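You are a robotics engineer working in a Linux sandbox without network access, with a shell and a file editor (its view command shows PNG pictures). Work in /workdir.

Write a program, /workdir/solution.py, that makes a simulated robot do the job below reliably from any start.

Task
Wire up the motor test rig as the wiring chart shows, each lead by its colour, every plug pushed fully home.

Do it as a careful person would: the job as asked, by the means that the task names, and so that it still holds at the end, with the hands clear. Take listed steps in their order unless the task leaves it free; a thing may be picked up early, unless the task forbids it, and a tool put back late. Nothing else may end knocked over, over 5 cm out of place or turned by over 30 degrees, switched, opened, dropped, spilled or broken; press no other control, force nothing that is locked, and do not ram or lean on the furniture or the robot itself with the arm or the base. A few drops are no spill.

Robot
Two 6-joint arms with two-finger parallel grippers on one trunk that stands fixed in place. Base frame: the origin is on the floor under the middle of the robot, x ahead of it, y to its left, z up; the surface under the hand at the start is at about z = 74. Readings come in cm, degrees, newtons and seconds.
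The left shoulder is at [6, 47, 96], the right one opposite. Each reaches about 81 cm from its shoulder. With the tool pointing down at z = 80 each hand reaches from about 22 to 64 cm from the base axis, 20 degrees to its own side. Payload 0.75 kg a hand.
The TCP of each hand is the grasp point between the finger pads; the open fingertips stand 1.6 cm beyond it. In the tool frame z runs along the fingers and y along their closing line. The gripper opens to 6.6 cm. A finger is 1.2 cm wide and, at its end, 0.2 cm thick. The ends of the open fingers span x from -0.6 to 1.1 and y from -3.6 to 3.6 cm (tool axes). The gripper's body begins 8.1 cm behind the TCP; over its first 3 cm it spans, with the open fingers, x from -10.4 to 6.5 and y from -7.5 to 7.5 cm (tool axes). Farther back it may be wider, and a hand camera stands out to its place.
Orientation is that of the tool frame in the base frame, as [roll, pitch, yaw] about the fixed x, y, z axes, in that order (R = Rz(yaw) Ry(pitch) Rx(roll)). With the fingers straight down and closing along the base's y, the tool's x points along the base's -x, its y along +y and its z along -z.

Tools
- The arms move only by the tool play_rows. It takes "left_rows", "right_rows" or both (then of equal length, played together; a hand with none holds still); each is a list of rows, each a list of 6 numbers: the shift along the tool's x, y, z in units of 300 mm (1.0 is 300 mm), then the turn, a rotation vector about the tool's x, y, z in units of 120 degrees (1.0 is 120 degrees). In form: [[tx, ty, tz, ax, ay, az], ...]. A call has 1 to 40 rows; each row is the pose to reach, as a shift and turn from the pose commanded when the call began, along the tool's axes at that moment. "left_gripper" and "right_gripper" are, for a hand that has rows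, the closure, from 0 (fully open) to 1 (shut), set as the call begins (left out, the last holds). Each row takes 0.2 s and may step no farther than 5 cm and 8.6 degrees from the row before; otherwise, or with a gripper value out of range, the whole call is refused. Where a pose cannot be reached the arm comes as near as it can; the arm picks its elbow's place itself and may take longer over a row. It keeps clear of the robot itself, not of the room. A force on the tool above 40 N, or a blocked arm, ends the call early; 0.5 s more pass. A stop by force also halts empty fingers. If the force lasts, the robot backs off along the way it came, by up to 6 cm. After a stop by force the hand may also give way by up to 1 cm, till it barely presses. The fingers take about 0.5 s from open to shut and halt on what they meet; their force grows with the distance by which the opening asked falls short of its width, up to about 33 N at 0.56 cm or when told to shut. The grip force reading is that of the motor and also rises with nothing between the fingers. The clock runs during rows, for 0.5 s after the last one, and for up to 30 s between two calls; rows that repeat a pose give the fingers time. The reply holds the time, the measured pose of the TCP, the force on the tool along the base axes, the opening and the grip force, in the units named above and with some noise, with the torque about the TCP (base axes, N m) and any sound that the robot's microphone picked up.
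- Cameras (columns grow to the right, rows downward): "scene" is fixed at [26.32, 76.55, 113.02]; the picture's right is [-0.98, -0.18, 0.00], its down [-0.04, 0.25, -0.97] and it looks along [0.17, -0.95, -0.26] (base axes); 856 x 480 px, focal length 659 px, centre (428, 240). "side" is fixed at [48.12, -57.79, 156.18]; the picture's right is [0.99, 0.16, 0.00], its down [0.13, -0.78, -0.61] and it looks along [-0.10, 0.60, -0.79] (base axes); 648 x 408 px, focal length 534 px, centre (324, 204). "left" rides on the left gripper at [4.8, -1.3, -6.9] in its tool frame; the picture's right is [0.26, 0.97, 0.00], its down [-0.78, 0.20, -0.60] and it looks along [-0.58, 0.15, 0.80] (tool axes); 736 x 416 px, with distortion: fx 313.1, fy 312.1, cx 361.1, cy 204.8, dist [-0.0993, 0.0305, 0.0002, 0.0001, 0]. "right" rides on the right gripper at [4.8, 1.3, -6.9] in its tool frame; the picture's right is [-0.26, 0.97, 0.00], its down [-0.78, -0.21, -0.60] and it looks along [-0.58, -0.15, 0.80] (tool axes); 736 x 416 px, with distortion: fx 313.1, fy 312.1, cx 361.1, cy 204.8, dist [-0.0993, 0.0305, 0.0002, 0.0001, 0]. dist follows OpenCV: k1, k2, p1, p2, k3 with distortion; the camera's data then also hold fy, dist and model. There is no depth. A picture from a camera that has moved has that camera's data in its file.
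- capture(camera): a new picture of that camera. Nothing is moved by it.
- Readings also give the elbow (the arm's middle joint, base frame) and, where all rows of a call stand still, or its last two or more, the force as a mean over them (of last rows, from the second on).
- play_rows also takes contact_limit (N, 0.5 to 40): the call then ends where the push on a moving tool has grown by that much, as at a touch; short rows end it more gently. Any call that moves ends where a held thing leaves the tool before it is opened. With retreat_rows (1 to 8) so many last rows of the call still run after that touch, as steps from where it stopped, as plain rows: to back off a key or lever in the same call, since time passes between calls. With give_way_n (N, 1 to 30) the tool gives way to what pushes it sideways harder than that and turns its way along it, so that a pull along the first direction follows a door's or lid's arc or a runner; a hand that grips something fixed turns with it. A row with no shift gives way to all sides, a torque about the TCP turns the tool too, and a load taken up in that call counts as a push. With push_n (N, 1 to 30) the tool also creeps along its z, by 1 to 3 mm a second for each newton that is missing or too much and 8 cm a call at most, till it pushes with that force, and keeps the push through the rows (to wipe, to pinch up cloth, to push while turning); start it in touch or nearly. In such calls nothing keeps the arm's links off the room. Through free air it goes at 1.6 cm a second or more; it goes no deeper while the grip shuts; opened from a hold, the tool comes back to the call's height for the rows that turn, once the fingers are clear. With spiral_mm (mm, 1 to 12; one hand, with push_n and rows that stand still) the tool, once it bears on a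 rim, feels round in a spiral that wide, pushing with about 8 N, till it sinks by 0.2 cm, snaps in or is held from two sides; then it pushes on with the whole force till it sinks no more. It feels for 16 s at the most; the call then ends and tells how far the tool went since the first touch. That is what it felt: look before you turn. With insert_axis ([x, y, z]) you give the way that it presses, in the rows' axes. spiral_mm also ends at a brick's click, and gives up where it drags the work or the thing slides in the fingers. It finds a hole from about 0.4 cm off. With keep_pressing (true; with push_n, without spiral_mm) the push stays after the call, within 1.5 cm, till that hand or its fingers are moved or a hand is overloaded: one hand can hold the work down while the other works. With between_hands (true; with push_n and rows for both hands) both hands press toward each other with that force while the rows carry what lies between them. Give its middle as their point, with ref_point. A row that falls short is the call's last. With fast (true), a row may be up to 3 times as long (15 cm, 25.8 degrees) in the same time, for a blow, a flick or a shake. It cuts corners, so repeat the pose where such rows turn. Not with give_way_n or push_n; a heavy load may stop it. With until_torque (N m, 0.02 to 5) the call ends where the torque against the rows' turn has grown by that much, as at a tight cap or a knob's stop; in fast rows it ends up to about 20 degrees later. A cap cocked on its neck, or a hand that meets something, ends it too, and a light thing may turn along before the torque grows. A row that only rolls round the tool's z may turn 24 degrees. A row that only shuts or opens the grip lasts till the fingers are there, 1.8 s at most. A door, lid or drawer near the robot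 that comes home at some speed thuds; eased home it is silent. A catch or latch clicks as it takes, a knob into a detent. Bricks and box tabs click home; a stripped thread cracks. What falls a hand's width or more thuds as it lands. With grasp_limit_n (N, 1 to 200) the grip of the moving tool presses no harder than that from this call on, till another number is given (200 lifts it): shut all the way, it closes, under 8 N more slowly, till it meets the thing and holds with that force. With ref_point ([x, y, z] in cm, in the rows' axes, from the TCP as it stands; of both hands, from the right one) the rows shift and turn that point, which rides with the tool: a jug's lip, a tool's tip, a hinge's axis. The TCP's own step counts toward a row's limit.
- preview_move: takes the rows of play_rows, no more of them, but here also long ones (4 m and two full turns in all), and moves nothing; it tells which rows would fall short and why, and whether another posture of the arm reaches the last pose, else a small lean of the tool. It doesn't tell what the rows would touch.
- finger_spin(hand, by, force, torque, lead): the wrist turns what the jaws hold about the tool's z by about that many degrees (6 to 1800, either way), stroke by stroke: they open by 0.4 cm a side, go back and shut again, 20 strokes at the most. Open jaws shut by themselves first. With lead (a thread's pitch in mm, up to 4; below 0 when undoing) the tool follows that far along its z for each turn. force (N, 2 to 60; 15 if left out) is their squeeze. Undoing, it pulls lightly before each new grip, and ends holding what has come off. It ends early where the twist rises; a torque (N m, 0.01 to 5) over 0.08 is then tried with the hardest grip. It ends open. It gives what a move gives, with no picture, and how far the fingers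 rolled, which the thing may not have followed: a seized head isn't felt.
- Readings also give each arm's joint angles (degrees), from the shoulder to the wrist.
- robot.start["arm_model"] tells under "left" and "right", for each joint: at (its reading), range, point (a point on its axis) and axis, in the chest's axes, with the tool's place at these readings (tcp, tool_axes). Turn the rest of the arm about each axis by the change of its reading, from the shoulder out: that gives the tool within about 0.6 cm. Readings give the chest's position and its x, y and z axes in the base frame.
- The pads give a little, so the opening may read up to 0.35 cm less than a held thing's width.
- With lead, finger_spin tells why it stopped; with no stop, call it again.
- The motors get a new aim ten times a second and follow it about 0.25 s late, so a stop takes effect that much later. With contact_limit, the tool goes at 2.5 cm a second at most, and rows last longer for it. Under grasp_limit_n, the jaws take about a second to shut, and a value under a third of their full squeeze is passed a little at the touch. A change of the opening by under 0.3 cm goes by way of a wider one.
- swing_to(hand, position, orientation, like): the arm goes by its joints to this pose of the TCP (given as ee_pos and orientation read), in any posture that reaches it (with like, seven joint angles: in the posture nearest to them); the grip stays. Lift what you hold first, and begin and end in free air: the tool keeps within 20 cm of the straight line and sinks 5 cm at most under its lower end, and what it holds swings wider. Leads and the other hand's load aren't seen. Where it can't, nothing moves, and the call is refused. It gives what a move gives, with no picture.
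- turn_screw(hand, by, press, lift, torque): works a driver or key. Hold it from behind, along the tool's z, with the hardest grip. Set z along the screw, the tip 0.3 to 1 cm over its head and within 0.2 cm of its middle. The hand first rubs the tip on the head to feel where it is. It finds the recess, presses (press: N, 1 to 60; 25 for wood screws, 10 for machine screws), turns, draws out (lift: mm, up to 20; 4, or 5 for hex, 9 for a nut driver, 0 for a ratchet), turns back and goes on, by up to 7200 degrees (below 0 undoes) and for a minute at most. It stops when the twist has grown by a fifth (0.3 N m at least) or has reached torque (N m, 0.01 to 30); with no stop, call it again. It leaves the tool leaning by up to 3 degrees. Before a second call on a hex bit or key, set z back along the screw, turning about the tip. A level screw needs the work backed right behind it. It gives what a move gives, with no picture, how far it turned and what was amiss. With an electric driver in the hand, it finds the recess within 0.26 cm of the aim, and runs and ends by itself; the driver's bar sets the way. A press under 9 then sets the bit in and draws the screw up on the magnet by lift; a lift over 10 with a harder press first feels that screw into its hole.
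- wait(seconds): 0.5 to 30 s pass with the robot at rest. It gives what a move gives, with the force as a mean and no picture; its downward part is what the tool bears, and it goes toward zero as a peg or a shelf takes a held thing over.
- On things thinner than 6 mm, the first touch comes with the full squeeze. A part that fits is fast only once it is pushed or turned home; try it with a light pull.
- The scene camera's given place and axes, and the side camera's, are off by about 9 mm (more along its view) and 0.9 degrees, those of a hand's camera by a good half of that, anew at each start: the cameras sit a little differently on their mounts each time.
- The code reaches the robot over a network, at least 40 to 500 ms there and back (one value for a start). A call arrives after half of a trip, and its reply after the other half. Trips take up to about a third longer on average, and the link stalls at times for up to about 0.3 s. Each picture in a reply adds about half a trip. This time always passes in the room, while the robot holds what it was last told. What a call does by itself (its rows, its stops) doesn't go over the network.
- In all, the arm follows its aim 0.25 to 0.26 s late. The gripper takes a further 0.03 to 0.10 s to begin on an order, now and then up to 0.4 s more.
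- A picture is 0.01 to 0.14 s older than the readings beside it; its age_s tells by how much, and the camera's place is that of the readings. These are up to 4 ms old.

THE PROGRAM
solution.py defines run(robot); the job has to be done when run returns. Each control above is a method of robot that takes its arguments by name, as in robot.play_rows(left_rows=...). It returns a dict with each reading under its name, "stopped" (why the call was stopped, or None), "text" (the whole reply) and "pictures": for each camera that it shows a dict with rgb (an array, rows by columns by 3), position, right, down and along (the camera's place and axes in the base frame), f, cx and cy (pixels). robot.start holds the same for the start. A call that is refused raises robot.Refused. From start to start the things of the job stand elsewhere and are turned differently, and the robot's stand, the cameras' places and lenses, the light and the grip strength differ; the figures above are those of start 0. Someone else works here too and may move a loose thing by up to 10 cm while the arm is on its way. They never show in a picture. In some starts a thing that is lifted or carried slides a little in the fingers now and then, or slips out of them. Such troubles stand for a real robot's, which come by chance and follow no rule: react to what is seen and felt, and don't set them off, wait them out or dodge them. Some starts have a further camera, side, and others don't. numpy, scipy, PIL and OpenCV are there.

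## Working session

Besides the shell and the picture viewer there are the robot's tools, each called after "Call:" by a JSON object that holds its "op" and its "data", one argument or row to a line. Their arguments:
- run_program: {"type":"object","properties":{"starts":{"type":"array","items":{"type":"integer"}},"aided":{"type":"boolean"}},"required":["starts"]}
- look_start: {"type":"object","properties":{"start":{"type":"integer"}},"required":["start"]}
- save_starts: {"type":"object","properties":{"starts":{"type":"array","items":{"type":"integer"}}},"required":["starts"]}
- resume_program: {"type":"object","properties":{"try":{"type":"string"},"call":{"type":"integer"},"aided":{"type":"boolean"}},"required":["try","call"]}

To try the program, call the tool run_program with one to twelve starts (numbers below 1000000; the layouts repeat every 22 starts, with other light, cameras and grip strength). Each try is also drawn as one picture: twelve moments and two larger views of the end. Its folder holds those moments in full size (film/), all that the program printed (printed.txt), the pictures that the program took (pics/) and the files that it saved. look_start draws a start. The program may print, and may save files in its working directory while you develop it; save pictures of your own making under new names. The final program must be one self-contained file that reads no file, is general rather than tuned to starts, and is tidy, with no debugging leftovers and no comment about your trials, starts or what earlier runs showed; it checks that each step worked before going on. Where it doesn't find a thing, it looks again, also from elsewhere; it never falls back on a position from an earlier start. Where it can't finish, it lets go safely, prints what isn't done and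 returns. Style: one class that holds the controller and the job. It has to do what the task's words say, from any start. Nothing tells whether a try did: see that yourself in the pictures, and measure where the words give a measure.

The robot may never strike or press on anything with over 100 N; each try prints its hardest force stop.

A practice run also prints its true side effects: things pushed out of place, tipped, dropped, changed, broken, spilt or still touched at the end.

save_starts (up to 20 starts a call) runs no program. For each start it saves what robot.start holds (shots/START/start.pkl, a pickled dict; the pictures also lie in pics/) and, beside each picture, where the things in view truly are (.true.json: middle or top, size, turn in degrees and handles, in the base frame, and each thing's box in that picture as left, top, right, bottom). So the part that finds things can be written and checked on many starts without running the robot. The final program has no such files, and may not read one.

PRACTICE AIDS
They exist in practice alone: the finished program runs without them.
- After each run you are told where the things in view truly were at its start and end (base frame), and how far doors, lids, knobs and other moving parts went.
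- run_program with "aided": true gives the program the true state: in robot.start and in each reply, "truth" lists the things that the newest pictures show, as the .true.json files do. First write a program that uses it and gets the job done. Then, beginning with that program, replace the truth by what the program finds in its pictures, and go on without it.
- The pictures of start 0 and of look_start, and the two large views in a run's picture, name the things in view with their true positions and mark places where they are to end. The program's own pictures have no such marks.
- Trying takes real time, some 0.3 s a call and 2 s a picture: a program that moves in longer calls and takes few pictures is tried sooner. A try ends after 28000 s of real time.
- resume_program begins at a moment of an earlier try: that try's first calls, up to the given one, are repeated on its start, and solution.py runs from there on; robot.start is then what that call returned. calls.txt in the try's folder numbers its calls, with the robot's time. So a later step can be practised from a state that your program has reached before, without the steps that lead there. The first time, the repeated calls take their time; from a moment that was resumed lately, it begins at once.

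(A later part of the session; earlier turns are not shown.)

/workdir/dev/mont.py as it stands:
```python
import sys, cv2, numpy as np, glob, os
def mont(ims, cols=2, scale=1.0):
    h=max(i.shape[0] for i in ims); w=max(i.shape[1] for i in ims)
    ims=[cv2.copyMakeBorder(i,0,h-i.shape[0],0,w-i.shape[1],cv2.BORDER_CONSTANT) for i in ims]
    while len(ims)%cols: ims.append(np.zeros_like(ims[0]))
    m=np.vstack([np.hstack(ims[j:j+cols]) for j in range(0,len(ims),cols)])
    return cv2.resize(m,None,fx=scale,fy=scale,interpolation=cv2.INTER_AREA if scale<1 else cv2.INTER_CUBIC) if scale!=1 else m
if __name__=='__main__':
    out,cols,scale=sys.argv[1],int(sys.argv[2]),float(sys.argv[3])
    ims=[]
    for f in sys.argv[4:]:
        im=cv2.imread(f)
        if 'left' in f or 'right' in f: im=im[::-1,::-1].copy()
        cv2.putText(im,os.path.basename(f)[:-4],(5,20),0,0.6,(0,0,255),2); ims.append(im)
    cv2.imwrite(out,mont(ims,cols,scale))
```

```bash
cd /workdir && ls -la . dev runs && cat dev/p1_geometry.py
```

```text
.:
total 36
drwxr-xr-x  8 agent agent 4096 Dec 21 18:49 .
drwxr-xr-x 22 root  root  4096 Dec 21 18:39 ..
drwxr-xr-x  3 agent agent 4096 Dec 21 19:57 dev
drwxr-xr-x  2 agent agent 4096 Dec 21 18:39 pics
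drwxr-xr-x 10 agent agent 4096 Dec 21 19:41 runs
drwxr-xr-x 28 agent agent 4096 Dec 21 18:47 shots
-rw-r--r--  1 agent agent 1682 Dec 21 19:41 solution.py
drwxr-xr-x  3 agent agent 4096 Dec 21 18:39 start0
drwxr-xr-x  2 agent agent 4096 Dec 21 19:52 v

dev:
total 420760
drwxr-xr-x 3 agent agent      4096 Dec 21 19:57 .
drwxr-xr-x 8 agent agent      4096 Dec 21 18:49 ..
drwxr-xr-x 2 agent agent      4096 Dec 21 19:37 __pycache__
-rw-r--r-- 1 agent agent      3763 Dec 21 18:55 ba0.py
-rw-r--r-- 1 agent agent 218780492 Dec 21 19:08 cal1.pkl
-rw-r--r-- 1 agent agent      1028 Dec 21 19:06 cal1.py
-rw-r--r-- 1 agent agent      1520 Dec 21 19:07 cal2.py
-rw-r--r-- 1 agent agent      2213 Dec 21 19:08 cal3.py
-rw-r--r-- 1 agent agent      1086 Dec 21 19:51 common.py
-rw-r--r-- 1 agent agent       789 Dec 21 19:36 dbg.py
-rw-r--r-- 1 agent agent       720 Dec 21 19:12 fin0.py
-rw-r--r-- 1 agent agent      1343 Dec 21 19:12 fin1.py
-rw-r--r-- 1 agent agent      4483 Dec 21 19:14 fin2.py
-rw-r--r-- 1 agent agent       726 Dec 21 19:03 fr.py
-rw-r--r-- 1 agent agent       968 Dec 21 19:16 fr2.py
-rw-r--r-- 1 agent agent      1211 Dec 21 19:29 fr3.py
-rw-r--r-- 1 agent agent      1338 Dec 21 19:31 fr4.py
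-rw-r--r-- 1 agent agent      1046 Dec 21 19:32 fr5.py
-rw-r--r-- 1 agent agent      1134 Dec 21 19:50 g1.py
-rw-r--r-- 1 agent agent       712 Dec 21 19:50 g2.py
-rw-r--r-- 1 agent agent      1218 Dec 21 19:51 g3.py
-rw-r--r-- 1 agent agent      1077 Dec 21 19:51 g4.py
-rw-r--r-- 1 agent agent       761 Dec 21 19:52 g5.py
-rw-r--r-- 1 agent agent      1665 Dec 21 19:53 g6.py
-rw-r--r-- 1 agent agent       868 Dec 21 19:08 geo.json
-rw-r--r-- 1 agent agent      1036 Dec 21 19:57 k1.py
-rw-r--r-- 1 agent agent      3360 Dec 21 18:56 kin.py
-rw-r--r-- 1 agent agent       849 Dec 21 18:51 mont.py
-rw-r--r-- 1 agent agent       803 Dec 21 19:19 off1.py
-rw-r--r-- 1 agent agent 211867215 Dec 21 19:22 off2.pkl
-rw-r--r-- 1 agent agent      1403 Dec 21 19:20 off2.py
-rw-r--r-- 1 agent agent      2214 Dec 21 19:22 off3.py
-rw-r--r-- 1 agent agent     16667 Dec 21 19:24 p1_geometry.py
-rw-r--r-- 1 agent agent      8872 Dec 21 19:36 p2_base.py
-rw-r--r-- 1 agent agent      3757 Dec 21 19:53 pl1.py
-rw-r--r-- 1 agent agent       589 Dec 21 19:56 pl2.py
-rw-r--r-- 1 agent agent       861 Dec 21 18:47 sheet.py
-rw-r--r-- 1 agent agent     18213 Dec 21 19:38 state.pkl
-rw-r--r-- 1 agent agent       764 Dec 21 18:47 t1.py
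-rw-r--r-- 1 agent agent      6479 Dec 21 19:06 trk.py

runs:
total 40
drwxr-xr-x 10 agent agent 4096 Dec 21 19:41 .
drwxr-xr-x  8 agent agent 4096 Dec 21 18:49 ..
drwxr-xr-x  4 agent agent 4096 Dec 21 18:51 003_start0
drwxr-xr-x  4 agent agent 4096 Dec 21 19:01 004_start0
drwxr-xr-x  4 agent agent 4096 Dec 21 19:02 004_start2
drwxr-xr-x  4 agent agent 4096 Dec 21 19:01 004_start9
drwxr-xr-x  4 agent agent 4096 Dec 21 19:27 005_start0
drwxr-xr-x  4 agent agent 4096 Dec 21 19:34 006_start0
drwxr-xr-x  4 agent agent 4096 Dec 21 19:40 007_start0
drwxr-xr-x  4 agent agent 4096 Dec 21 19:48 008_start0
"""Wire up the motor test rig as its wiring chart shows.

Lengths are in cm and joint angles in degrees. The rig frame has its origin in the middle of the
board's top, x toward the instruments, y to the left and z up. A plug's frame has its origin in
the middle of the barrel and x along the pin.
"""
from itertools import product
from types import SimpleNamespace

import cv2
import numpy as np
from numpy.linalg import inv, norm
from scipy.optimize import linear_sum_assignment
from scipy.spatial.transform import Rotation

# The rig's dimensions.
FACE_X, SOCKET_Z, SOCKET_R = 6.5, 3.9, 0.84
SOCKETS = {"supply -": 30.1, "supply +": 24.5, "ammeter IN": 13.9, "ammeter OUT": 8.7,
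           "motor +": 0.0, "motor -": -4.8, "motor S+": -9.6, "motor S-": -14.4,
           "voltmeter +": -23.6, "voltmeter -": -28.8}
FACES = [(27.3, 7.11, 10.5, True), (11.3, 5.36, 10.5, True),  # middle, half width, top, display
         (-7.2, 9.62, 6.7, False), (-26.2, 5.36, 10.5, True)]
BOARD_FRONT, BOARD_SIDE, BOARD_HEIGHT = -16.5, 37.7, 1.4

# The plug's dimensions, along its x axis.
BARREL_R, BARREL_HALF, PIN_R, PIN_END, SLEEVE_END = 0.585, 1.3, 0.2, 3.1, -2.1

# The robot's dimensions.
HANDS = ("left", "right")
SIDE = {"left": 1, "right": -1}
SHOULDER = {"left": np.array([6.0, 47.0, 96.0]), "right": np.array([6.0, -47.0, 96.0])}
UPPER_ARM, FOREARM, HAND_LENGTH = 30.594, 30.0, 20.0
FULL_OPENING = 6.6
FINGER_END = np.array([[-0.10, 0, 1.42], [0.88, 0, 1.42], [0.88, 0.18, 1.42], [-0.10, 0.18, 1.42]])
FINGER_ROOT = np.array([[-1.5, 0.38, -2.5], [1.67, 0.38, -2.5], [1.67, 1.91, -2.5], [-1.5, 1.91, -2.5]])


# ---------------------------------------------------------------------------------- geometry

def turn(axis, degrees):
    """Rotation about the x (0), y (1) or z (2) axis; the angle may be an array."""
    angle = np.radians(degrees)
    i, j = (axis + 1) % 3, (axis + 2) % 3
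    rot = np.zeros(np.shape(angle) + (3, 3))
    rot[..., axis, axis] = 1
    rot[..., i, i] = rot[..., j, j] = np.cos(angle)
    rot[..., j, i], rot[..., i, j] = np.sin(angle), -np.sin(angle)
    return rot


def frame(rot=np.eye(3), at=(0, 0, 0)):
    pose = np.zeros(np.broadcast_shapes(np.shape(rot)[:-2], np.shape(at)[:-1]) + (4, 4))
    pose[..., :3, :3], pose[..., :3, 3], pose[..., 3, 3] = rot, at, 1
    return pose


def shift(x=0.0, y=0.0, z=0.0):
    return frame(at=(x, y, z))


def carry(pose, points):
    return points @ pose[:3, :3].T + pose[:3, 3]


def unit(vectors):
    return vectors / (norm(vectors, axis=-1, keepdims=True) + 1e-12)


def twist_to_pose(twist):
    return frame(Rotation.from_rotvec(twist[3:]).as_matrix(), twist[:3])


def pose_to_twist(pose):
    return np.r_[pose[:3, 3], Rotation.from_matrix(pose[:3, :3]).as_rotvec()]


def adjoint(pose):
    """Matrix that takes a twist from the axes of the pose to those of its parent."""
    rot, at = pose[:3, :3], pose[:3, 3]
    return np.block([[rot, np.cross(at, rot.T).T], [np.zeros((3, 3)), rot]])


def spread(cm, degrees):
    """Covariance of a twist with these standard deviations."""
    return np.diag(np.r_[np.ones(3) * cm, np.radians(np.ones(3) * degrees)] ** 2)


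def tool_rotation(yaw, pitch, roll=0.0):
    """Fingers down, tipped forward by pitch, rolled about the heading, heading at yaw."""
    return turn(2, yaw) @ turn(0, roll) @ turn(1, -np.asarray(pitch)) @ np.diag([-1.0, 1.0, -1.0])


def forward(hand, joints):
    """Tool pose in the base frame, and the twist that a degree of each joint gives.

    The joints are the arm's heading, the upper arm's dip, the elbow's bend and the wrist's three.
    """
    upper = turn(2, joints[0]) @ turn(1, joints[1])
    fore = upper @ turn(1, joints[2])
    rolled = fore @ turn(0, joints[3])
    tool = rolled @ turn(1, joints[4]) @ turn(0, joints[5])
    elbow = SHOULDER[hand] + UPPER_ARM * upper[:, 0]
    wrist = elbow + FOREARM * fore[:, 0]
    axes = np.array([[0, 0, 1], upper[:, 1], upper[:, 1], fore[:, 0], rolled[:, 1], tool[:, 0]])
    pivots = np.array([SHOULDER[hand]] * 2 + [elbow] + [wrist] * 3)
    twists = np.radians(np.c_[np.cross(pivots, axes), axes].T)
    return frame(tool @ turn(1, 90), wrist + HAND_LENGTH * tool[:, 0]), twists


def inverse(hand, pose):
    """Joints for one or many tool poses; beyond its reach the arm comes out straight."""
    wrist = pose[..., :3, 3] - HAND_LENGTH * pose[..., :3, 2] - SHOULDER[hand]
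    x, y, z = np.moveaxis(wrist, -1, 0)
    cosine = (x * x + y * y + z * z - UPPER_ARM ** 2 - FOREARM ** 2) / (2 * UPPER_ARM * FOREARM)
    bend = np.arccos(np.clip(cosine, -1, 1))
    dip = -np.arctan2(z, np.hypot(x, y)) - np.arctan2(FOREARM * np.sin(bend),
                                                      UPPER_ARM + FOREARM * np.cos(bend))
    heading = np.arctan2(y, x)
    fore = turn(2, np.degrees(heading)) @ turn(1, np.degrees(dip + bend))
    rest = np.swapaxes(fore, -1, -2) @ pose[..., :3, :3] @ turn(1, -90)
    return np.degrees(np.stack([heading, dip, bend, np.arctan2(rest[..., 1, 0], -rest[..., 2, 0]),
                                np.arccos(np.clip(rest[..., 0, 0], -1, 1)),
                                np.arctan2(rest[..., 0, 1], rest[..., 0, 2])], -1))


def nominal_mount(hand):
    """Pose of a hand's camera in the tool frame, as built."""
    side = SIDE[hand]
    rot = [[0.2559 * side, -0.7758, -0.5768], [0.9667, 0.2053 * side, 0.1528 * side], [0, -0.5967, 0.8025]]
    return frame(Rotation.from_matrix(rot).as_matrix(), (4.775, -1.265 * side, -6.975))


# ------------------------------------------------------------------------------ shape models
# An outline is an array of samples: a point, the edge's direction, and the way to its light side.

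def straight_edge(start, end, light, count):
    start, end = np.array(start, float), np.array(end, float)
    return [(start + (end - start) * t, unit(end - start), light)
            for t in (np.arange(count) + 0.5) / count]


def rig_outline():
    samples = []

    def rectangle(left, right, bottom, top, inward):
        across, up = round((left - right) / 0.6), round((top - bottom) / 0.6)
        for y, sign in ((left, -inward), (right, inward)):
            samples.extend(straight_edge((FACE_X, y, bottom + 0.2), (FACE_X, y, top - 0.2), (0, sign, 0), up))
        for z, sign in ((bottom, inward), (top, -inward)):
            samples.extend(straight_edge((FACE_X, left - 0.2, z), (FACE_X, right + 0.2, z), (0, 0, sign), across))

    for middle, half, top, has_display in FACES:
        rectangle(middle + half, middle - half, SOCKET_Z - 3.64, top, 1)
        if has_display:
            rectangle(middle + half - 0.79, middle + half - 6.42, SOCKET_Z + 3.47, SOCKET_Z + 5.71, 1)
    for y, angle in product(SOCKETS.values(), np.arange(24) * np.pi / 12):
        out = np.array([0, np.cos(angle), np.sin(angle)])
        samples.append(((FACE_X, y, SOCKET_Z) + SOCKET_R * out, (0, -out[2], out[1]), out))
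    return np.array(samples, float)


def finger_points(points, opening, side):
    """Points of one finger, given with y outward from its tip, in the tool frame."""
    return (np.asarray(points) + (0, opening / 2, 0)) * (1, side, 1)


def finger_outline(hand, opening):
    samples = []
    for side in (1, -1):
        end, root = finger_points(FINGER_END, opening, side), finger_points(FINGER_ROOT, opening, side)
        far = side == SIDE[hand]
        samples += straight_edge(end[2], root[2], (1, side, 0), 18)[2:-2]
        if far or opening > 2.8:
            samples += straight_edge(end[0], root[0], (-1, 0, 0), 24)[2:-2]
        if far or opening > 5:
            samples += straight_edge(end[0], end[1], (0, 0, 1), 10)[1:-1]
    return np.array(samples, float)


def finger_solids(opening):
    """Point clouds whose convex hulls cover the fingers: a wedge and a knuckle for each."""
    wedge = FINGER_END + (FINGER_ROOT - FINGER_END) * np.linspace(0, 1.35, 8)[:, None, None]
    angle, out = np.meshgrid(np.linspace(0, 2 * np.pi, 48), np.linspace(0, 1, 6))
    z = -4.99 + 1.53 * np.sin(angle)
    knuckle = np.stack([0.09 + 2.6 * np.cos(angle), 0.6 + 2.2 * out - 0.095 * (1 - out) * (z + 4), z], -1)
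    return [finger_points(solid.reshape(-1, 3), opening, side) for side in (1, -1) for solid in (wedge, knuckle)]


def barrel_outline(centres, axes, eye):
    """Silhouettes of plug barrels as seen from the eye: points, directions, outward normals."""
    centres, axes = centres[:, None], axes[:, None]
    sight = unit(centres - eye)
    across = unit(np.cross(axes, sight))
    facing = np.where((axes * sight).sum(-1, keepdims=True) > 0, 1, -1)
    bulge = np.cross(axes, across) * facing
    steps = np.linspace(-0.85, 0.85, 8)[:, None] * BARREL_HALF
    arc = np.radians(np.linspace(25, 155, 8))[:, None]
    points, directions, outward = [], [], []
    for sign in (1, -1):
        points.append(centres + steps * axes + sign * BARREL_R * across)
        directions.append(np.broadcast_to(axes, points[-1].shape))
        outward.append(np.broadcast_to(sign * across, points[-1].shape))
        radial = np.cos(arc) * across + sign * np.sin(arc) * bulge
        points.append(centres + sign * BARREL_HALF * axes + BARREL_R * radial)
        directions.append(np.cross(axes, radial))
        normal = unit(np.cross(directions[-1], sight))
        outward.append(normal * sign * np.sign((normal * axes).sum(-1, keepdims=True)))
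    return [np.concatenate(part, 1) for part in (points, directions, outward)]


def plug_outline(plug_in_camera):
    eye = inv(plug_in_camera)[:3, 3]
    barrel = np.stack(barrel_outline(np.zeros((1, 3)), np.array([[1.0, 0, 0]]), eye), 2)[0]
    return barrel


# ----------------------------------------------------------------------------------- pictures

def make_view(picture):
    colour = cv2.GaussianBlur(picture["rgb"].astype("f4"), (0, 0), 0.6)
    grey = colour.mean(2)
    return SimpleNamespace(
        colour=colour, grey=grey, signal=grey, ceiling=0.25, hidden=np.zeros(colour.shape[:2], "u1"),
        size=np.array(colour.shape[1::-1]), centre=np.array([picture["cx"], picture["cy"]]),
        focal=np.array([picture["f"], picture.get("fy", picture["f"])]),
        distortion=np.array(picture.get("dist", np.zeros(5)), float))


def project(view, points):
    """Pixels of points that are given in the camera's frame."""
    flat = points[..., :2] / np.maximum(points[..., 2:], 0.3)
    r2 = (flat * flat).sum(-1, keepdims=True)
    flat = flat * (1 + view.distortion[0] * r2 + view.distortion[1] * r2 * r2)
    return np.clip(flat * view.focal + view.centre, -3000, 3000)


def sight_line(view, pixel):
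    """Direction, in the camera's frame, in which a pixel looks."""
    distorted = flat = (np.asarray(pixel) - view.centre) / view.focal
    for _ in range(8):
        r2 = flat @ flat
        flat = distorted / (1 + view.distortion[0] * r2 + view.distortion[1] * r2 * r2)
    return unit(np.r_[flat, 1])


def sample(image, pixels, outside=0, method=cv2.INTER_LINEAR):
    grid = pixels.reshape(len(pixels), -1, 2).astype("f4")
    values = cv2.remap(image, grid[..., 0], grid[..., 1], method, borderValue=outside)
    return values.reshape(pixels.shape[:-1] + image.shape[2:])


def visible(view, pixels):
    inside = ((pixels > 1) & (pixels < view.size - 2)).all(-1)
    return inside & (sample(view.hidden, pixels, 1, cv2.INTER_NEAREST) == 0)


def cover(view, solids, margin):
    """Mask of the convex solids, which are point clouds in the camera's frame."""
    mask = np.zeros_like(view.hidden)
    for points in solids:
        points = points[points[:, 2] > 0.3]
        if len(points) > 2:
            cv2.fillConvexPoly(mask, cv2.convexHull((project(view, points) * 16).astype("i4")), 1, shift=4)
    return cv2.dilate(mask, cv2.getStructuringElement(cv2.MORPH_ELLIPSE, (2 * margin + 1,) * 2))


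def project_outline(view, pose, outline):
    """Pixels and normals of an outline at a pose in the camera, and which samples are usable."""
    points = carry(pose, outline[:, 0])
    pixels = project(view, points)
    along, light = (project(view, points + 0.02 * outline[:, k] @ pose[:3, :3].T) - pixels for k in (1, 2))
    normals = unit(along)[:, ::-1] * (-1, 1)
    width = (light * normals).sum(1) / 0.02
    usable = (points[:, 2] > 2) & (norm(points[:, :2], axis=1) < 1.8 * points[:, 2]) & (np.abs(width) > 2.5)
    return pixels, normals * np.sign(width)[:, None], usable


def edge_slopes(view, pose, points, normals):
    """How far each edge sample moves along its normal with a twist of the object."""
    placed = carry(pose, points)
    steps = project(view, placed[:, None] + 0.01 * pose[:3, :3].T) - project(view, placed)[:, None]
    slopes = (steps * normals[:, None]).sum(2) / 0.01
    return np.c_[slopes, np.cross(points, slopes)]


def find_edges(view, pixels, normals, reach):
    """Distance along each normal to the best edge within reach, and whether there is one."""
    steps = np.arange(-reach - 2, reach + 2.01, 0.5)
    sideways = normals[:, None, None, ::-1] * (-1, 1) * np.array([-1.2, 0, 1.2])[:, None]
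    grid = pixels[:, None, None] + normals[:, None, None] * steps[:, None, None] + sideways
    grey = sample(view.grey, grid).mean(2)
    slope = np.gradient(sample(view.signal, grid).mean(2), axis=1)
    free = visible(view, grid).all(2)
    inner, contrast = slope[:, 4:-4], 2 * slope[:, 4:-4] / (grey[:, 4:-4] + 20)
    peak = (inner >= slope[:, 3:-5]) & (inner > slope[:, 5:-3]) & (contrast > 0.03)
    peak &= free[:, 2:-6] & free[:, 4:-4] & free[:, 6:-2]
    score = peak * np.minimum(contrast, view.ceiling) * np.exp(-0.5 * (steps[4:-4] / reach) ** 2)
    best = score.argmax(1) + 4
    before, top, after = (slope[np.arange(len(best)), best + k] for k in (-1, 0, 1))
    fraction = 0.25 * (before - after) / np.minimum(before - 2 * top + after, -1e-6)
    return steps[best] + fraction, score.max(1) > 0


def fit_outline(view, outline, prior, covariance, reaches, start=None):
    """Pose of an object in the camera that lays its outline on the picture's edges.

    The outline may be a function of the pose. Twists are taken in the object's own axes.
    """
    pose, stiffness = prior if start is None else start, inv(covariance)
    for reach in reaches:
        samples = outline(pose) if callable(outline) else outline
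        pixels, normals, usable = project_outline(view, pose, samples)
        seen = np.flatnonzero(usable & visible(view, pixels))
        if len(seen) < 4:
            return SimpleNamespace(pose=prior, information=np.zeros((6, 6)), matched=0, share=0.0)
        errors, found = find_edges(view, pixels[seen], normals[seen], reach)
        used, errors = seen[found], errors[found]
        slopes = edge_slopes(view, pose, samples[used, 0], normals[used])
        pull, step, scale = stiffness @ pose_to_twist(inv(pose) @ prior), np.zeros(6), reach / 4
        for _ in range(6):
            weights = (1 + ((errors - slopes @ step) / scale) ** 2) ** -2 / (1.5 * scale) ** 2
            information = slopes.T @ (slopes * weights[:, None])
            step = np.linalg.solve(stiffness + information, pull + slopes.T @ (weights * errors))
        pose = pose @ twist_to_pose(step)
    matched = int((np.abs(errors - slopes @ step) < 0.8).sum())
    return SimpleNamespace(pose=pose, information=information, matched=matched, share=matched / len(seen))


def slide_outline(view, outline, poses, reach):
    """Slide the outline over the picture from each pose; the best places, as poses, first."""
    reach = int(reach)
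    slopes = [np.clip(cv2.Sobel(np.log(view.grey + 20), -1, k, 1 - k) / 8, -0.15, 0.15) for k in (1, 0)]
    slopes = [np.pad(cv2.GaussianBlur(s * (view.hidden == 0), (0, 0), 1.5), 2 * reach) for s in slopes]
    places = []
    for pose in poses:
        pixels, normals, usable = project_outline(view, pose, outline)
        usable &= ((pixels > 1 - reach) & (pixels < view.size + reach - 1)).all(1)
        if not usable.any():
            continue
        score = np.zeros((2 * reach + 1,) * 2, "f4")
        for (x, y), (nx, ny) in zip(np.round(pixels[usable]).astype(int) + reach, normals[usable].astype("f4")):
            window = np.s_[y:y + 2 * reach + 1, x:x + 2 * reach + 1]
            score += nx * slopes[0][window] + ny * slopes[1][window]
        y, x = np.unravel_index(score.argmax(), score.shape)
        middle = np.clip(pixels[usable].mean(0), 0.2 * view.size, 0.8 * view.size)
        swing = np.cross(sight_line(view, middle), sight_line(view, middle + (x - reach, y - reach)))
        places.append((score.max(), twist_to_pose(np.r_[0, 0, 0, swing]) @ pose))
    return [pose for _, pose in sorted(places, key=lambda place: -place[0])]


RIG_OUTLINE = rig_outline()
```

```bash
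cd /workdir && cat dev/p2_base.py
```

```text
from p1_geometry import *

# What each joint trails its command by through friction, and the least turn worth reversing for.
JOINT_LAG = np.array([0.14, 1.10, 0.50, 0.18, 0.26, 0.14])
JOINT_STEP = np.array([0.04, 0.12, 0.15, 0.12, 0.12, 0.2])
JOINT_PLAY = np.array([0.04, 0.04, 0.04, 0.12, 0.12, 0.12])
UNKNOWNS = {"rig": np.s_[0:6], ("left", "joints"): np.s_[6:12], ("left", "mount"): np.s_[12:18],
            ("right", "joints"): np.s_[18:24], ("right", "mount"): np.s_[24:30]}
PRIOR_SIGMA = np.r_[4, 4, 1, np.radians([0.05, 0.05, 5]),
                    np.tile(np.r_[1.0, 0.5, 0.5, 2.5, 2.5, 2.5, 0.35, 0.35, 0.55, np.radians([0.4] * 3)], 2)]


class Base:
    def __init__(self, robot):
        self.robot = robot
        self.reading = robot.start
        self.command = {hand: self.joints(hand) for hand in HANDS}
        self.way = {hand: np.zeros(6) for hand in HANDS}
        self.rig_guess = None
        self.errors = np.zeros(len(PRIOR_SIGMA))
        self.covariance = np.diag(PRIOR_SIGMA ** 2)
        self.sightings = []
        self.residual = {hand: np.eye(4) for hand in HANDS}

    # ------------------------------------------------------------------------- calibration

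    def joints(self, hand):
        rot = Rotation.from_euler("xyz", self.reading[f"{hand}_orientation"], degrees=True).as_matrix()
        return inverse(hand, frame(rot, self.reading[f"{hand}_ee_pos"]))

    def opening(self, hand):
        return self.reading[f"{hand}_grip_width"]

    def rig(self):
        return self.rig_guess @ twist_to_pose(self.errors[UNKNOWNS["rig"]])

    def mount(self, hand):
        return nominal_mount(hand) @ twist_to_pose(self.errors[UNKNOWNS[hand, "mount"]])

    def predict(self, hand, joints):
        """Pose of the rig (of the fingers, without joints) in a hand's camera.

        Also gives its slopes against the unknowns and the scatter of single pictures.
        """
        slopes = np.zeros((6, len(self.errors)))
        if joints is None:
            slopes[:, UNKNOWNS[hand, "mount"]] = -adjoint(self.mount(hand))
            return inv(self.mount(hand)), slopes, spread(0.02, 0.15)
        tool, twists = forward(hand, joints + self.errors[UNKNOWNS[hand, "joints"]])
        to_rig = inv(self.rig())
        camera = to_rig @ tool @ self.mount(hand)
        twists, at_tool = adjoint(to_rig) @ twists, adjoint(to_rig @ tool)
        slopes[:, UNKNOWNS["rig"]] = np.eye(6)
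        slopes[:, UNKNOWNS[hand, "joints"]] = -twists
        slopes[:, UNKNOWNS[hand, "mount"]] = -adjoint(camera)
        scatter = twists * JOINT_PLAY ** 2 @ twists.T + at_tool @ spread(0.04, 0.08) @ at_tool.T
        return inv(camera), slopes, scatter

    def calibrate(self):
        """Fit the rig's place, the joints' offsets and the cameras' mounts to all sightings."""
        for tolerance in (200, 40, 20):
            normal, pull = np.diag(PRIOR_SIGMA ** -2), -self.errors / PRIOR_SIGMA ** 2
            for hand, joints, fit in self.sightings:
                pose, slopes, scatter = self.predict(hand, joints)
                weight = np.linalg.solve(np.eye(6) + fit.information @ scatter, fit.information)
                misfit = pose_to_twist(inv(pose) @ fit.pose)
                if fit is not self.sightings[-1][2] or tolerance < 200:
                    weight = weight / (1 + misfit @ weight @ misfit / tolerance)
                normal = normal + slopes.T @ weight @ slopes
                pull = pull + slopes.T @ weight @ misfit
            self.covariance = inv(normal)
            self.errors = self.errors + self.covariance @ pull

    def match(self, view, hand, joints, outline, looseness=1.0):
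        """Fit an outline near where it is expected, searching as widely as the doubt asks."""
        prior, slopes, scatter = self.predict(hand, joints)
        doubt = looseness * (slopes @ self.covariance @ slopes.T + scatter)
        pixels, normals, usable = project_outline(view, prior, outline)
        usable &= visible(view, pixels)
        if usable.sum() < 8:
            return SimpleNamespace(pose=prior, information=np.zeros((6, 6)), matched=0, share=0.0)
        slopes = edge_slopes(view, prior, outline[usable, 0], normals[usable])
        sigma = np.sqrt(np.percentile((slopes @ doubt * slopes).sum(1), 80))
        starts = [prior]
        if sigma > 2.5:
            random = np.random.default_rng(0)
            draws = random.multivariate_normal(np.zeros(6), doubt, int(min(sigma, 24)))
            poses = [prior] + [prior @ twist_to_pose(draw) for draw in draws]
            starts += slide_outline(view, outline, poses, min(3 * sigma + 4, 60))[:3]
        reaches = (10, 8, 6, 4, 3, 2, 2) if sigma > 2.5 else (6, 4, 3, 2, 2)
        fits = [fit_outline(view, outline, prior, doubt, reaches, start) for start in starts]
        return max(fits, key=lambda fit: fit.matched)

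    def hide_fingers(self, view, hand):
        solids = [carry(inv(self.mount(hand)), solid) for solid in finger_solids(self.opening(hand))]
        view.hidden = cover(view, solids, 2)

    def learn_mount(self, view, hand):
        fit = self.match(view, hand, None, finger_outline(hand, self.opening(hand)))
        if fit.share > 0.7:
            self.sightings.append((hand, None, fit))
            self.calibrate()
        return fit

    def learn_pose(self, view, hand):
        """Place the camera against the rig's edges; sets view.rig, the rig's pose in the camera."""
        joints = self.joints(hand)
        fit = self.match(view, hand, joints, RIG_OUTLINE)
        view.placed = fit.matched >= 25 and fit.share > 0.5
        if view.placed:
            self.sightings.append((hand, joints, fit))
            self.calibrate()
        expected = self.predict(hand, joints)[0]
        view.rig = fit.pose if view.placed else expected
        view.fit = fit
        self.residual[hand] = inv(view.rig) @ expected

    def tool(self, hand):
        """Where the tool truly is, in the rig frame."""
        return self.residual[hand] @ inv(self.predict(hand, self.joints(hand))[0]) @ inv(self.mount(hand))

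    def joints_for(self, hand, tool):
        """Joint readings at which the tool truly is at a pose in the rig frame."""
        return inverse(hand, self.rig() @ inv(self.residual[hand]) @ tool) - self.errors[UNKNOWNS[hand, "joints"]]

    # ------------------------------------------------------------------------------ motion

    def rows(self, hand, commands):
        origin = inv(forward(hand, self.command[hand])[0])
        twists = [pose_to_twist(origin @ forward(hand, joints)[0]) for joints in commands]
        return [(twist / np.r_[[30.0] * 3, [np.radians(120)] * 3]).tolist() for twist in twists]

    def paced(self, hand, path, pace):
        """Joint waypoints cut into steps of at most pace cm and a like turn."""
        steps = []
        for start, end in zip(path, path[1:]):
            poses = [forward(hand, start + (end - start) * t)[0] for t in np.linspace(0, 1, 7)]
            twists = np.array([pose_to_twist(inv(a) @ b) for a, b in zip(poses, poses[1:])])
            size = max(norm(twists[:, :3], axis=1).max() / pace,
                       np.degrees(norm(twists[:, 3:], axis=1).max()) / min(3 * pace, 7.5))
            count = max(int(np.ceil(6 * size)), 1)
            steps += [start + (end - start) * (k + 1) / count for k in range(count)]
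        return steps

    def lead(self, hand, steps):
        """Commands that make the joints, which trail by their friction, pass through the steps."""
        at, way, commands = self.joints(hand), self.way[hand], []
        lag = self.command[hand] - at
        for joints in steps:
            new_way = np.where(np.abs(joints - at) > JOINT_STEP, np.sign(joints - at), way)
            lag, way = lag + (new_way - way) * JOINT_LAG, new_way
            at = np.where((joints - at) * way > 0, joints, at)
            commands.append(at + lag)
        self.way[hand] = way
        return commands

    def play(self, hand, commands, opening=None, **options):
        if opening is not None:
            options[f"{hand}_gripper"] = float(np.clip(1 - opening / FULL_OPENING, 0, 1))
        self.reading = self.robot.play_rows(**{f"{hand}_rows": self.rows(hand, commands)}, **options)
        self.command[hand] = commands[-1]
        if self.reading["stopped"]:
            self.command[hand], self.way[hand] = self.joints(hand), np.zeros(6)

    def move(self, hand, path, pace=2.5, **options):
        commands = self.lead(hand, self.paced(hand, [self.joints(hand)] + list(path), pace))
        self.play(hand, commands + commands[-1:], **options)

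    def look(self, hand, fingers=False):
        view = make_view(self.robot.capture(camera=hand)["pictures"][hand])
        if fingers:
            self.learn_mount(view, hand)
        self.hide_fingers(view, hand)
        self.learn_pose(view, hand)
        return view
```

```bash
cd /workdir && cat dev/pl1.py; cat dev/common.py; cat dev/dbg.py; cat solution.py
```

```text
from common import *
def box_points(low,high,step=2.0):
    axes=[np.linspace(a,b,int(np.ceil((b-a)/step))+1) for a,b in zip(low,high)]
    p=np.array(list(product(*axes))); return p[((p==low)|(p==high)).sum(1)>=2]
BODY=np.vstack([box_points(*b) for b in (((-2.2,-7.5,-10.4),(2.2,7.5,-7.4)),((-11.2,-2.3,-13.6),(-3,2.3,-9)),((3,-2.4,-9.6),(6.5,2.4,-6.8)),((-3.5,-3.5,-23),(3.5,3.5,-10)))])
def fingers(op):
    w=(FINGER_END+(FINGER_ROOT-FINGER_END)*np.linspace(0,1.35,7)[:,None,None]).reshape(-1,3)
    k=np.array(list(product((-2.5,0,2.7),(.7,2.8),(-4.4,-5.5,-7.4))))
    return np.vstack([finger_points(np.vstack([w,k]),op,s) for s in(1,-1)])
OBST=np.array([((6.5,19.9,-2),(16,34.7,10.8)),((6.5,5.6,-2),(16,17,10.8)),((6.5,-17.1,-2),(16,2.7,6.9)),((6.5,-31.9,-2),(16,-20.5,10.8)),((8.6,-13.5,0),(14,-2.1,12.6)),
  ((5.2,21.1,7.6),(7,26,9.6)),((5.2,6.9,7.6),(7,8.9,9.6)),((5.2,-30.7,7.6),(7,-28.7,9.6)),((15,-90,13),(90,90,90))],float)
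def gap(P,boxes):
    d=np.maximum(boxes[:,0]-P[...,None,:],P[...,None,:]-boxes[:,1])
    return (norm(np.maximum(d,0),axis=-1)+np.minimum(d.max(-1),0)).min((-1,-2))
def place(T,P): return np.einsum('...ij,pj->...pi',T[...,:3,:3],P)+T[...,None,:3,3]
def clear(G,T,op,plugged=()):
    boxes=np.array(list(OBST)+[((2,y-.6,3.3),(7,y+.6,4.5)) for y in plugged])
    stand=np.array([((-60,-80,0),(18,80,83.3))],float)
    B=place(T,BODY); F=place(T,fingers(op))
    return np.minimum.reduce([gap(B,boxes)-.5,gap(place(G@T,BODY),stand)-.5,B[...,2].min(-1)-1.8,gap(F,boxes),gap(place(G@T,fingers(op)),stand)])
def hold(th):
    R=tool_rotation(0,th); return frame(R,np.array([-.15,0,0.05])-R@np.array([.39,0,1.0]))
def strain(q):
    over=lambda x,s:np.maximum(x/s,0)**2
    bad=(q[...,2]<26)|(q[...,1]>-10)|(q[...,4]<14)|(q[...,4]>120)|(np.abs(q[...,[3,5]]).max(-1)>168)
    return np.where(bad,np.inf,over(50-q[...,2],15)+over(28-q[...,4],8))
def reading(h,G,T):
    q=inverse(h,G@T); d=inverse(h,G@shift(x=.1)@T)-q
    P,tw=forward(h,q); tw=np.degrees(tw); W=P[:3,3]-20*P[:3,2]
    J=(tw[:3,:3]+np.cross(tw[3:,:3].T,W).T)/100
    tau=np.where(d[:3]>0,[-.5,-1.6,-1.7],[.5,3.3,2.0]); F=np.linalg.solve(J.T,tau)-19*G[:3,0]; return norm(F)
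PL={'blue':[(3.3,-5.55,90),(-.3,-5.55,90)],'green':[(-3.7,-5.55,90),(-7.3,-5.55,90)],'black':[(-3.7,6,-90),(-7.3,6,-90)],'yellow':[(-10.7,-5.55,90),(-14.3,-5.55,90)],'red':[(-10.7,6,-90),(-14.3,6,-90)]}
SO={'blue':[-28.8,-14.4],'green':[-23.6,-9.6],'black':[30.1,-4.8],'yellow':[0,8.7],'red':[24.5,13.9]}
def cc(c): return np.where(c<.25,np.inf,(np.maximum(1.0-c,0)/.5)**2)
def best(G,p,y,plugged):
    out=[]
    for h in HANDS:
        for th in (15,20,25,30,35,40):
            r1=np.arange(-25,26,5.); T1=frame(turn(2,p[2])@turn(0,r1),(p[0],p[1],.6))@hold(th); q1=inverse(h,G@T1); g1=clear(G,T1,2.6,plugged)
            c1=strain(q1)+cc(g1)+(r1/12)**2
            r2=np.arange(-45,46,5.); T2=frame(turn(0,r2),(5.2,y,3.9))@hold(th); q2=inverse(h,G@T2); g2=np.minimum(clear(G,T2,1.1,plugged),clear(G,T2,2.0,plugged)+.2)
            c2=strain(q2)+strain(inverse(h,G@shift(x=-6)@T2))+cc(g2)+(r2/25)**2+(np.maximum(70-q2[:,2],0)/12)**2
            i,j=c1.argmin(),c2.argmin()
            out.append((c1[i]+c2[j]+((th-28)/8)**2,h,th,r1[i],r2[j],q1[i,2],q2[j,2],g1[i],g2[j],reading(h,G,T2[j]) if np.isfinite(c2[j]) else 0,c1[i],c2[j]))
    return min(out)
if __name__=='__main__':
  for s in range(22):
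    S,G=shot(s); plugged=[]; line=[]
    for c in PL:
        for p,y in zip(PL[c],SO[c]):
            b=best(G,p,y,plugged); plugged.append(y)
            line.append('%s %4.1f %s%d %+d %+d b%d/%d F%d'%(c[:3],b[0],b[1][0],b[2],b[3],b[4],b[5],b[6],b[9]) if b[0]>4 and np.isfinite(b[0]) else (c[:3]+' INF' if b[0]>4 else ''))
    print(s,G[:2,3].round(),' | '.join(l for l in line if l))
import sys; sys.path.insert(0,'/workdir/dev')
from p1_geometry import *
from mont import mont
import pickle, json, glob
np.set_printoptions(precision=2, suppress=True, linewidth=220)
def pose(r,h): return frame(Rotation.from_euler("xyz", r[f"{h}_orientation"], degrees=True).as_matrix(), r[f"{h}_ee_pos"])
def cam(p): return frame(np.c_[p['right'],p['down'],p['along']],p['position'])
def shot(s):
    S=pickle.load(open(f'/workdir/shots/{s}/start.pkl','rb'))
    for f in glob.glob(f'/workdir/shots/{s}/pics/*.true.json'):
        j=json.load(open(f)); j=j if isinstance(j,list) else j.get('things',j)
        for x in j:
            if 'rig' in x['name']: t=x
    return S,frame(turn(2,t['yaw']+90),t['centre'][:2]+[75.4])@shift(y=-.23)
def bgr(p,g=.7): return (255*(p['rgb']/255.)**g).astype('u1')[...,::-1].copy()
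def fixed(S,G,c):
    p=S['pictures'][c]; v=make_view(p); prior=inv(cam(p))@G
    A=adjoint(inv(prior)); cov=A@spread(1,1)@A.T
    st=slide_outline(v,RIG_OUTLINE,[prior],30)[0]
    f=fit_outline(v,RIG_OUTLINE,prior,cov,(6,4,3,2,2),st); v.rig=f.pose; v.fit=f; return v
import numpy as np, pickle
np.set_printoptions(precision=2, suppress=True, linewidth=220)
class Tap:
    """Logs every call and reply."""
    def __init__(s,robot): s.r=robot; s.start=robot.start; s.Refused=robot.Refused; s.log=[]; s.truth=robot.start.get('truth')
    def __getattr__(s,n):
        def f(**kw):
            r=getattr(s.r,n)(**kw); s.log.append((n,kw,r))
            if n=='capture' and r.get('truth'): s.truth=r['truth']
            if n!='capture':
                x=[l for l in r['text'].split('\n') if not l.startswith(('left_','right_','clock','chest','stops so far','left joints','right joints'))]
                if x: print('   >>',len(s.log),x)
            return r
        return f
    def save(s): pickle.dump(dict(start=s.start,log=s.log),open('log.pkl','wb'))
import sys; sys.path.insert(0,'/workdir/dev')
from p2_base import *
from dbg import Tap
import pickle
def run(robot):
    robot=Tap(robot)
    try: job(robot)
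    finally: robot.save()
def job(robot):
    b,hold,G,n=pickle.load(open('/workdir/dev/state.pkl','rb')); b.robot=robot; h='left'
    def go(T,**kw): b.move(h,[b.joints_for(h,T)],**kw)
    def look(**k):
        v=b.look(h,**k); print('look',len(robot.log),v.fit.matched,[(carry(inv(G),np.array(x['centre']))+[0,.23,0],x.get('tilt')) for x in robot.truth if x['name']=='black plug'][-1])
    S=lambda gap,y=0,z=0: shift(FACE_X-PIN_END-gap,SOCKETS['supply -']+y,SOCKET_Z+z)@hold
    tip=lambda: carry(b.tool(h)@inv(hold),np.array([PIN_END,0,0]))-(FACE_X,SOCKETS['supply -'],SOCKET_Z)
    for y,z,sp in ((.15,0,0),(-.15,0,0),(0,.15,0),(0,-.15,0),(.28,0,0),(-.28,0,0),(0,.25,0),(0,-.3,0),(.3,.2,1),(-.2,-.4,1)):
        print('TRIAL',y,z,sp)
        for g in (2.6,1.5,.8,.3):
            go(S(g,y,z),pace=.6)
        F0=np.array(b.reading[h+'_wrist_force']); c0=b.command[h]-b.joints_for(h,S(.3,y,z)); print('  at',tip())
        if sp:
            t0=b.reading['clock']
            b.play(h,[b.command[h]]*2,push_n=20,spiral_mm=5,insert_axis=(b.tool(h)[0,:3]).tolist())
            print('spiral',b.reading['clock']-t0,tip(),b.reading[h+'_wrist_force'],b.reading['stopped']); look()
            b.command[h]=b.joints(h); b.way[h]=np.zeros(6)
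        else:
          for g in (-.1,-.5,-.9):
            b.play(h,[c0+b.joints_for(h,S(g,y,z))]*3)
            F=np.array(b.reading[h+'_wrist_force'])-F0
            print('  push',round(g,1),'tip',tip(),'dF',F)
        go(S(2),pace=.6); print('  back',tip()); go(S(4.5),pace=1)
```

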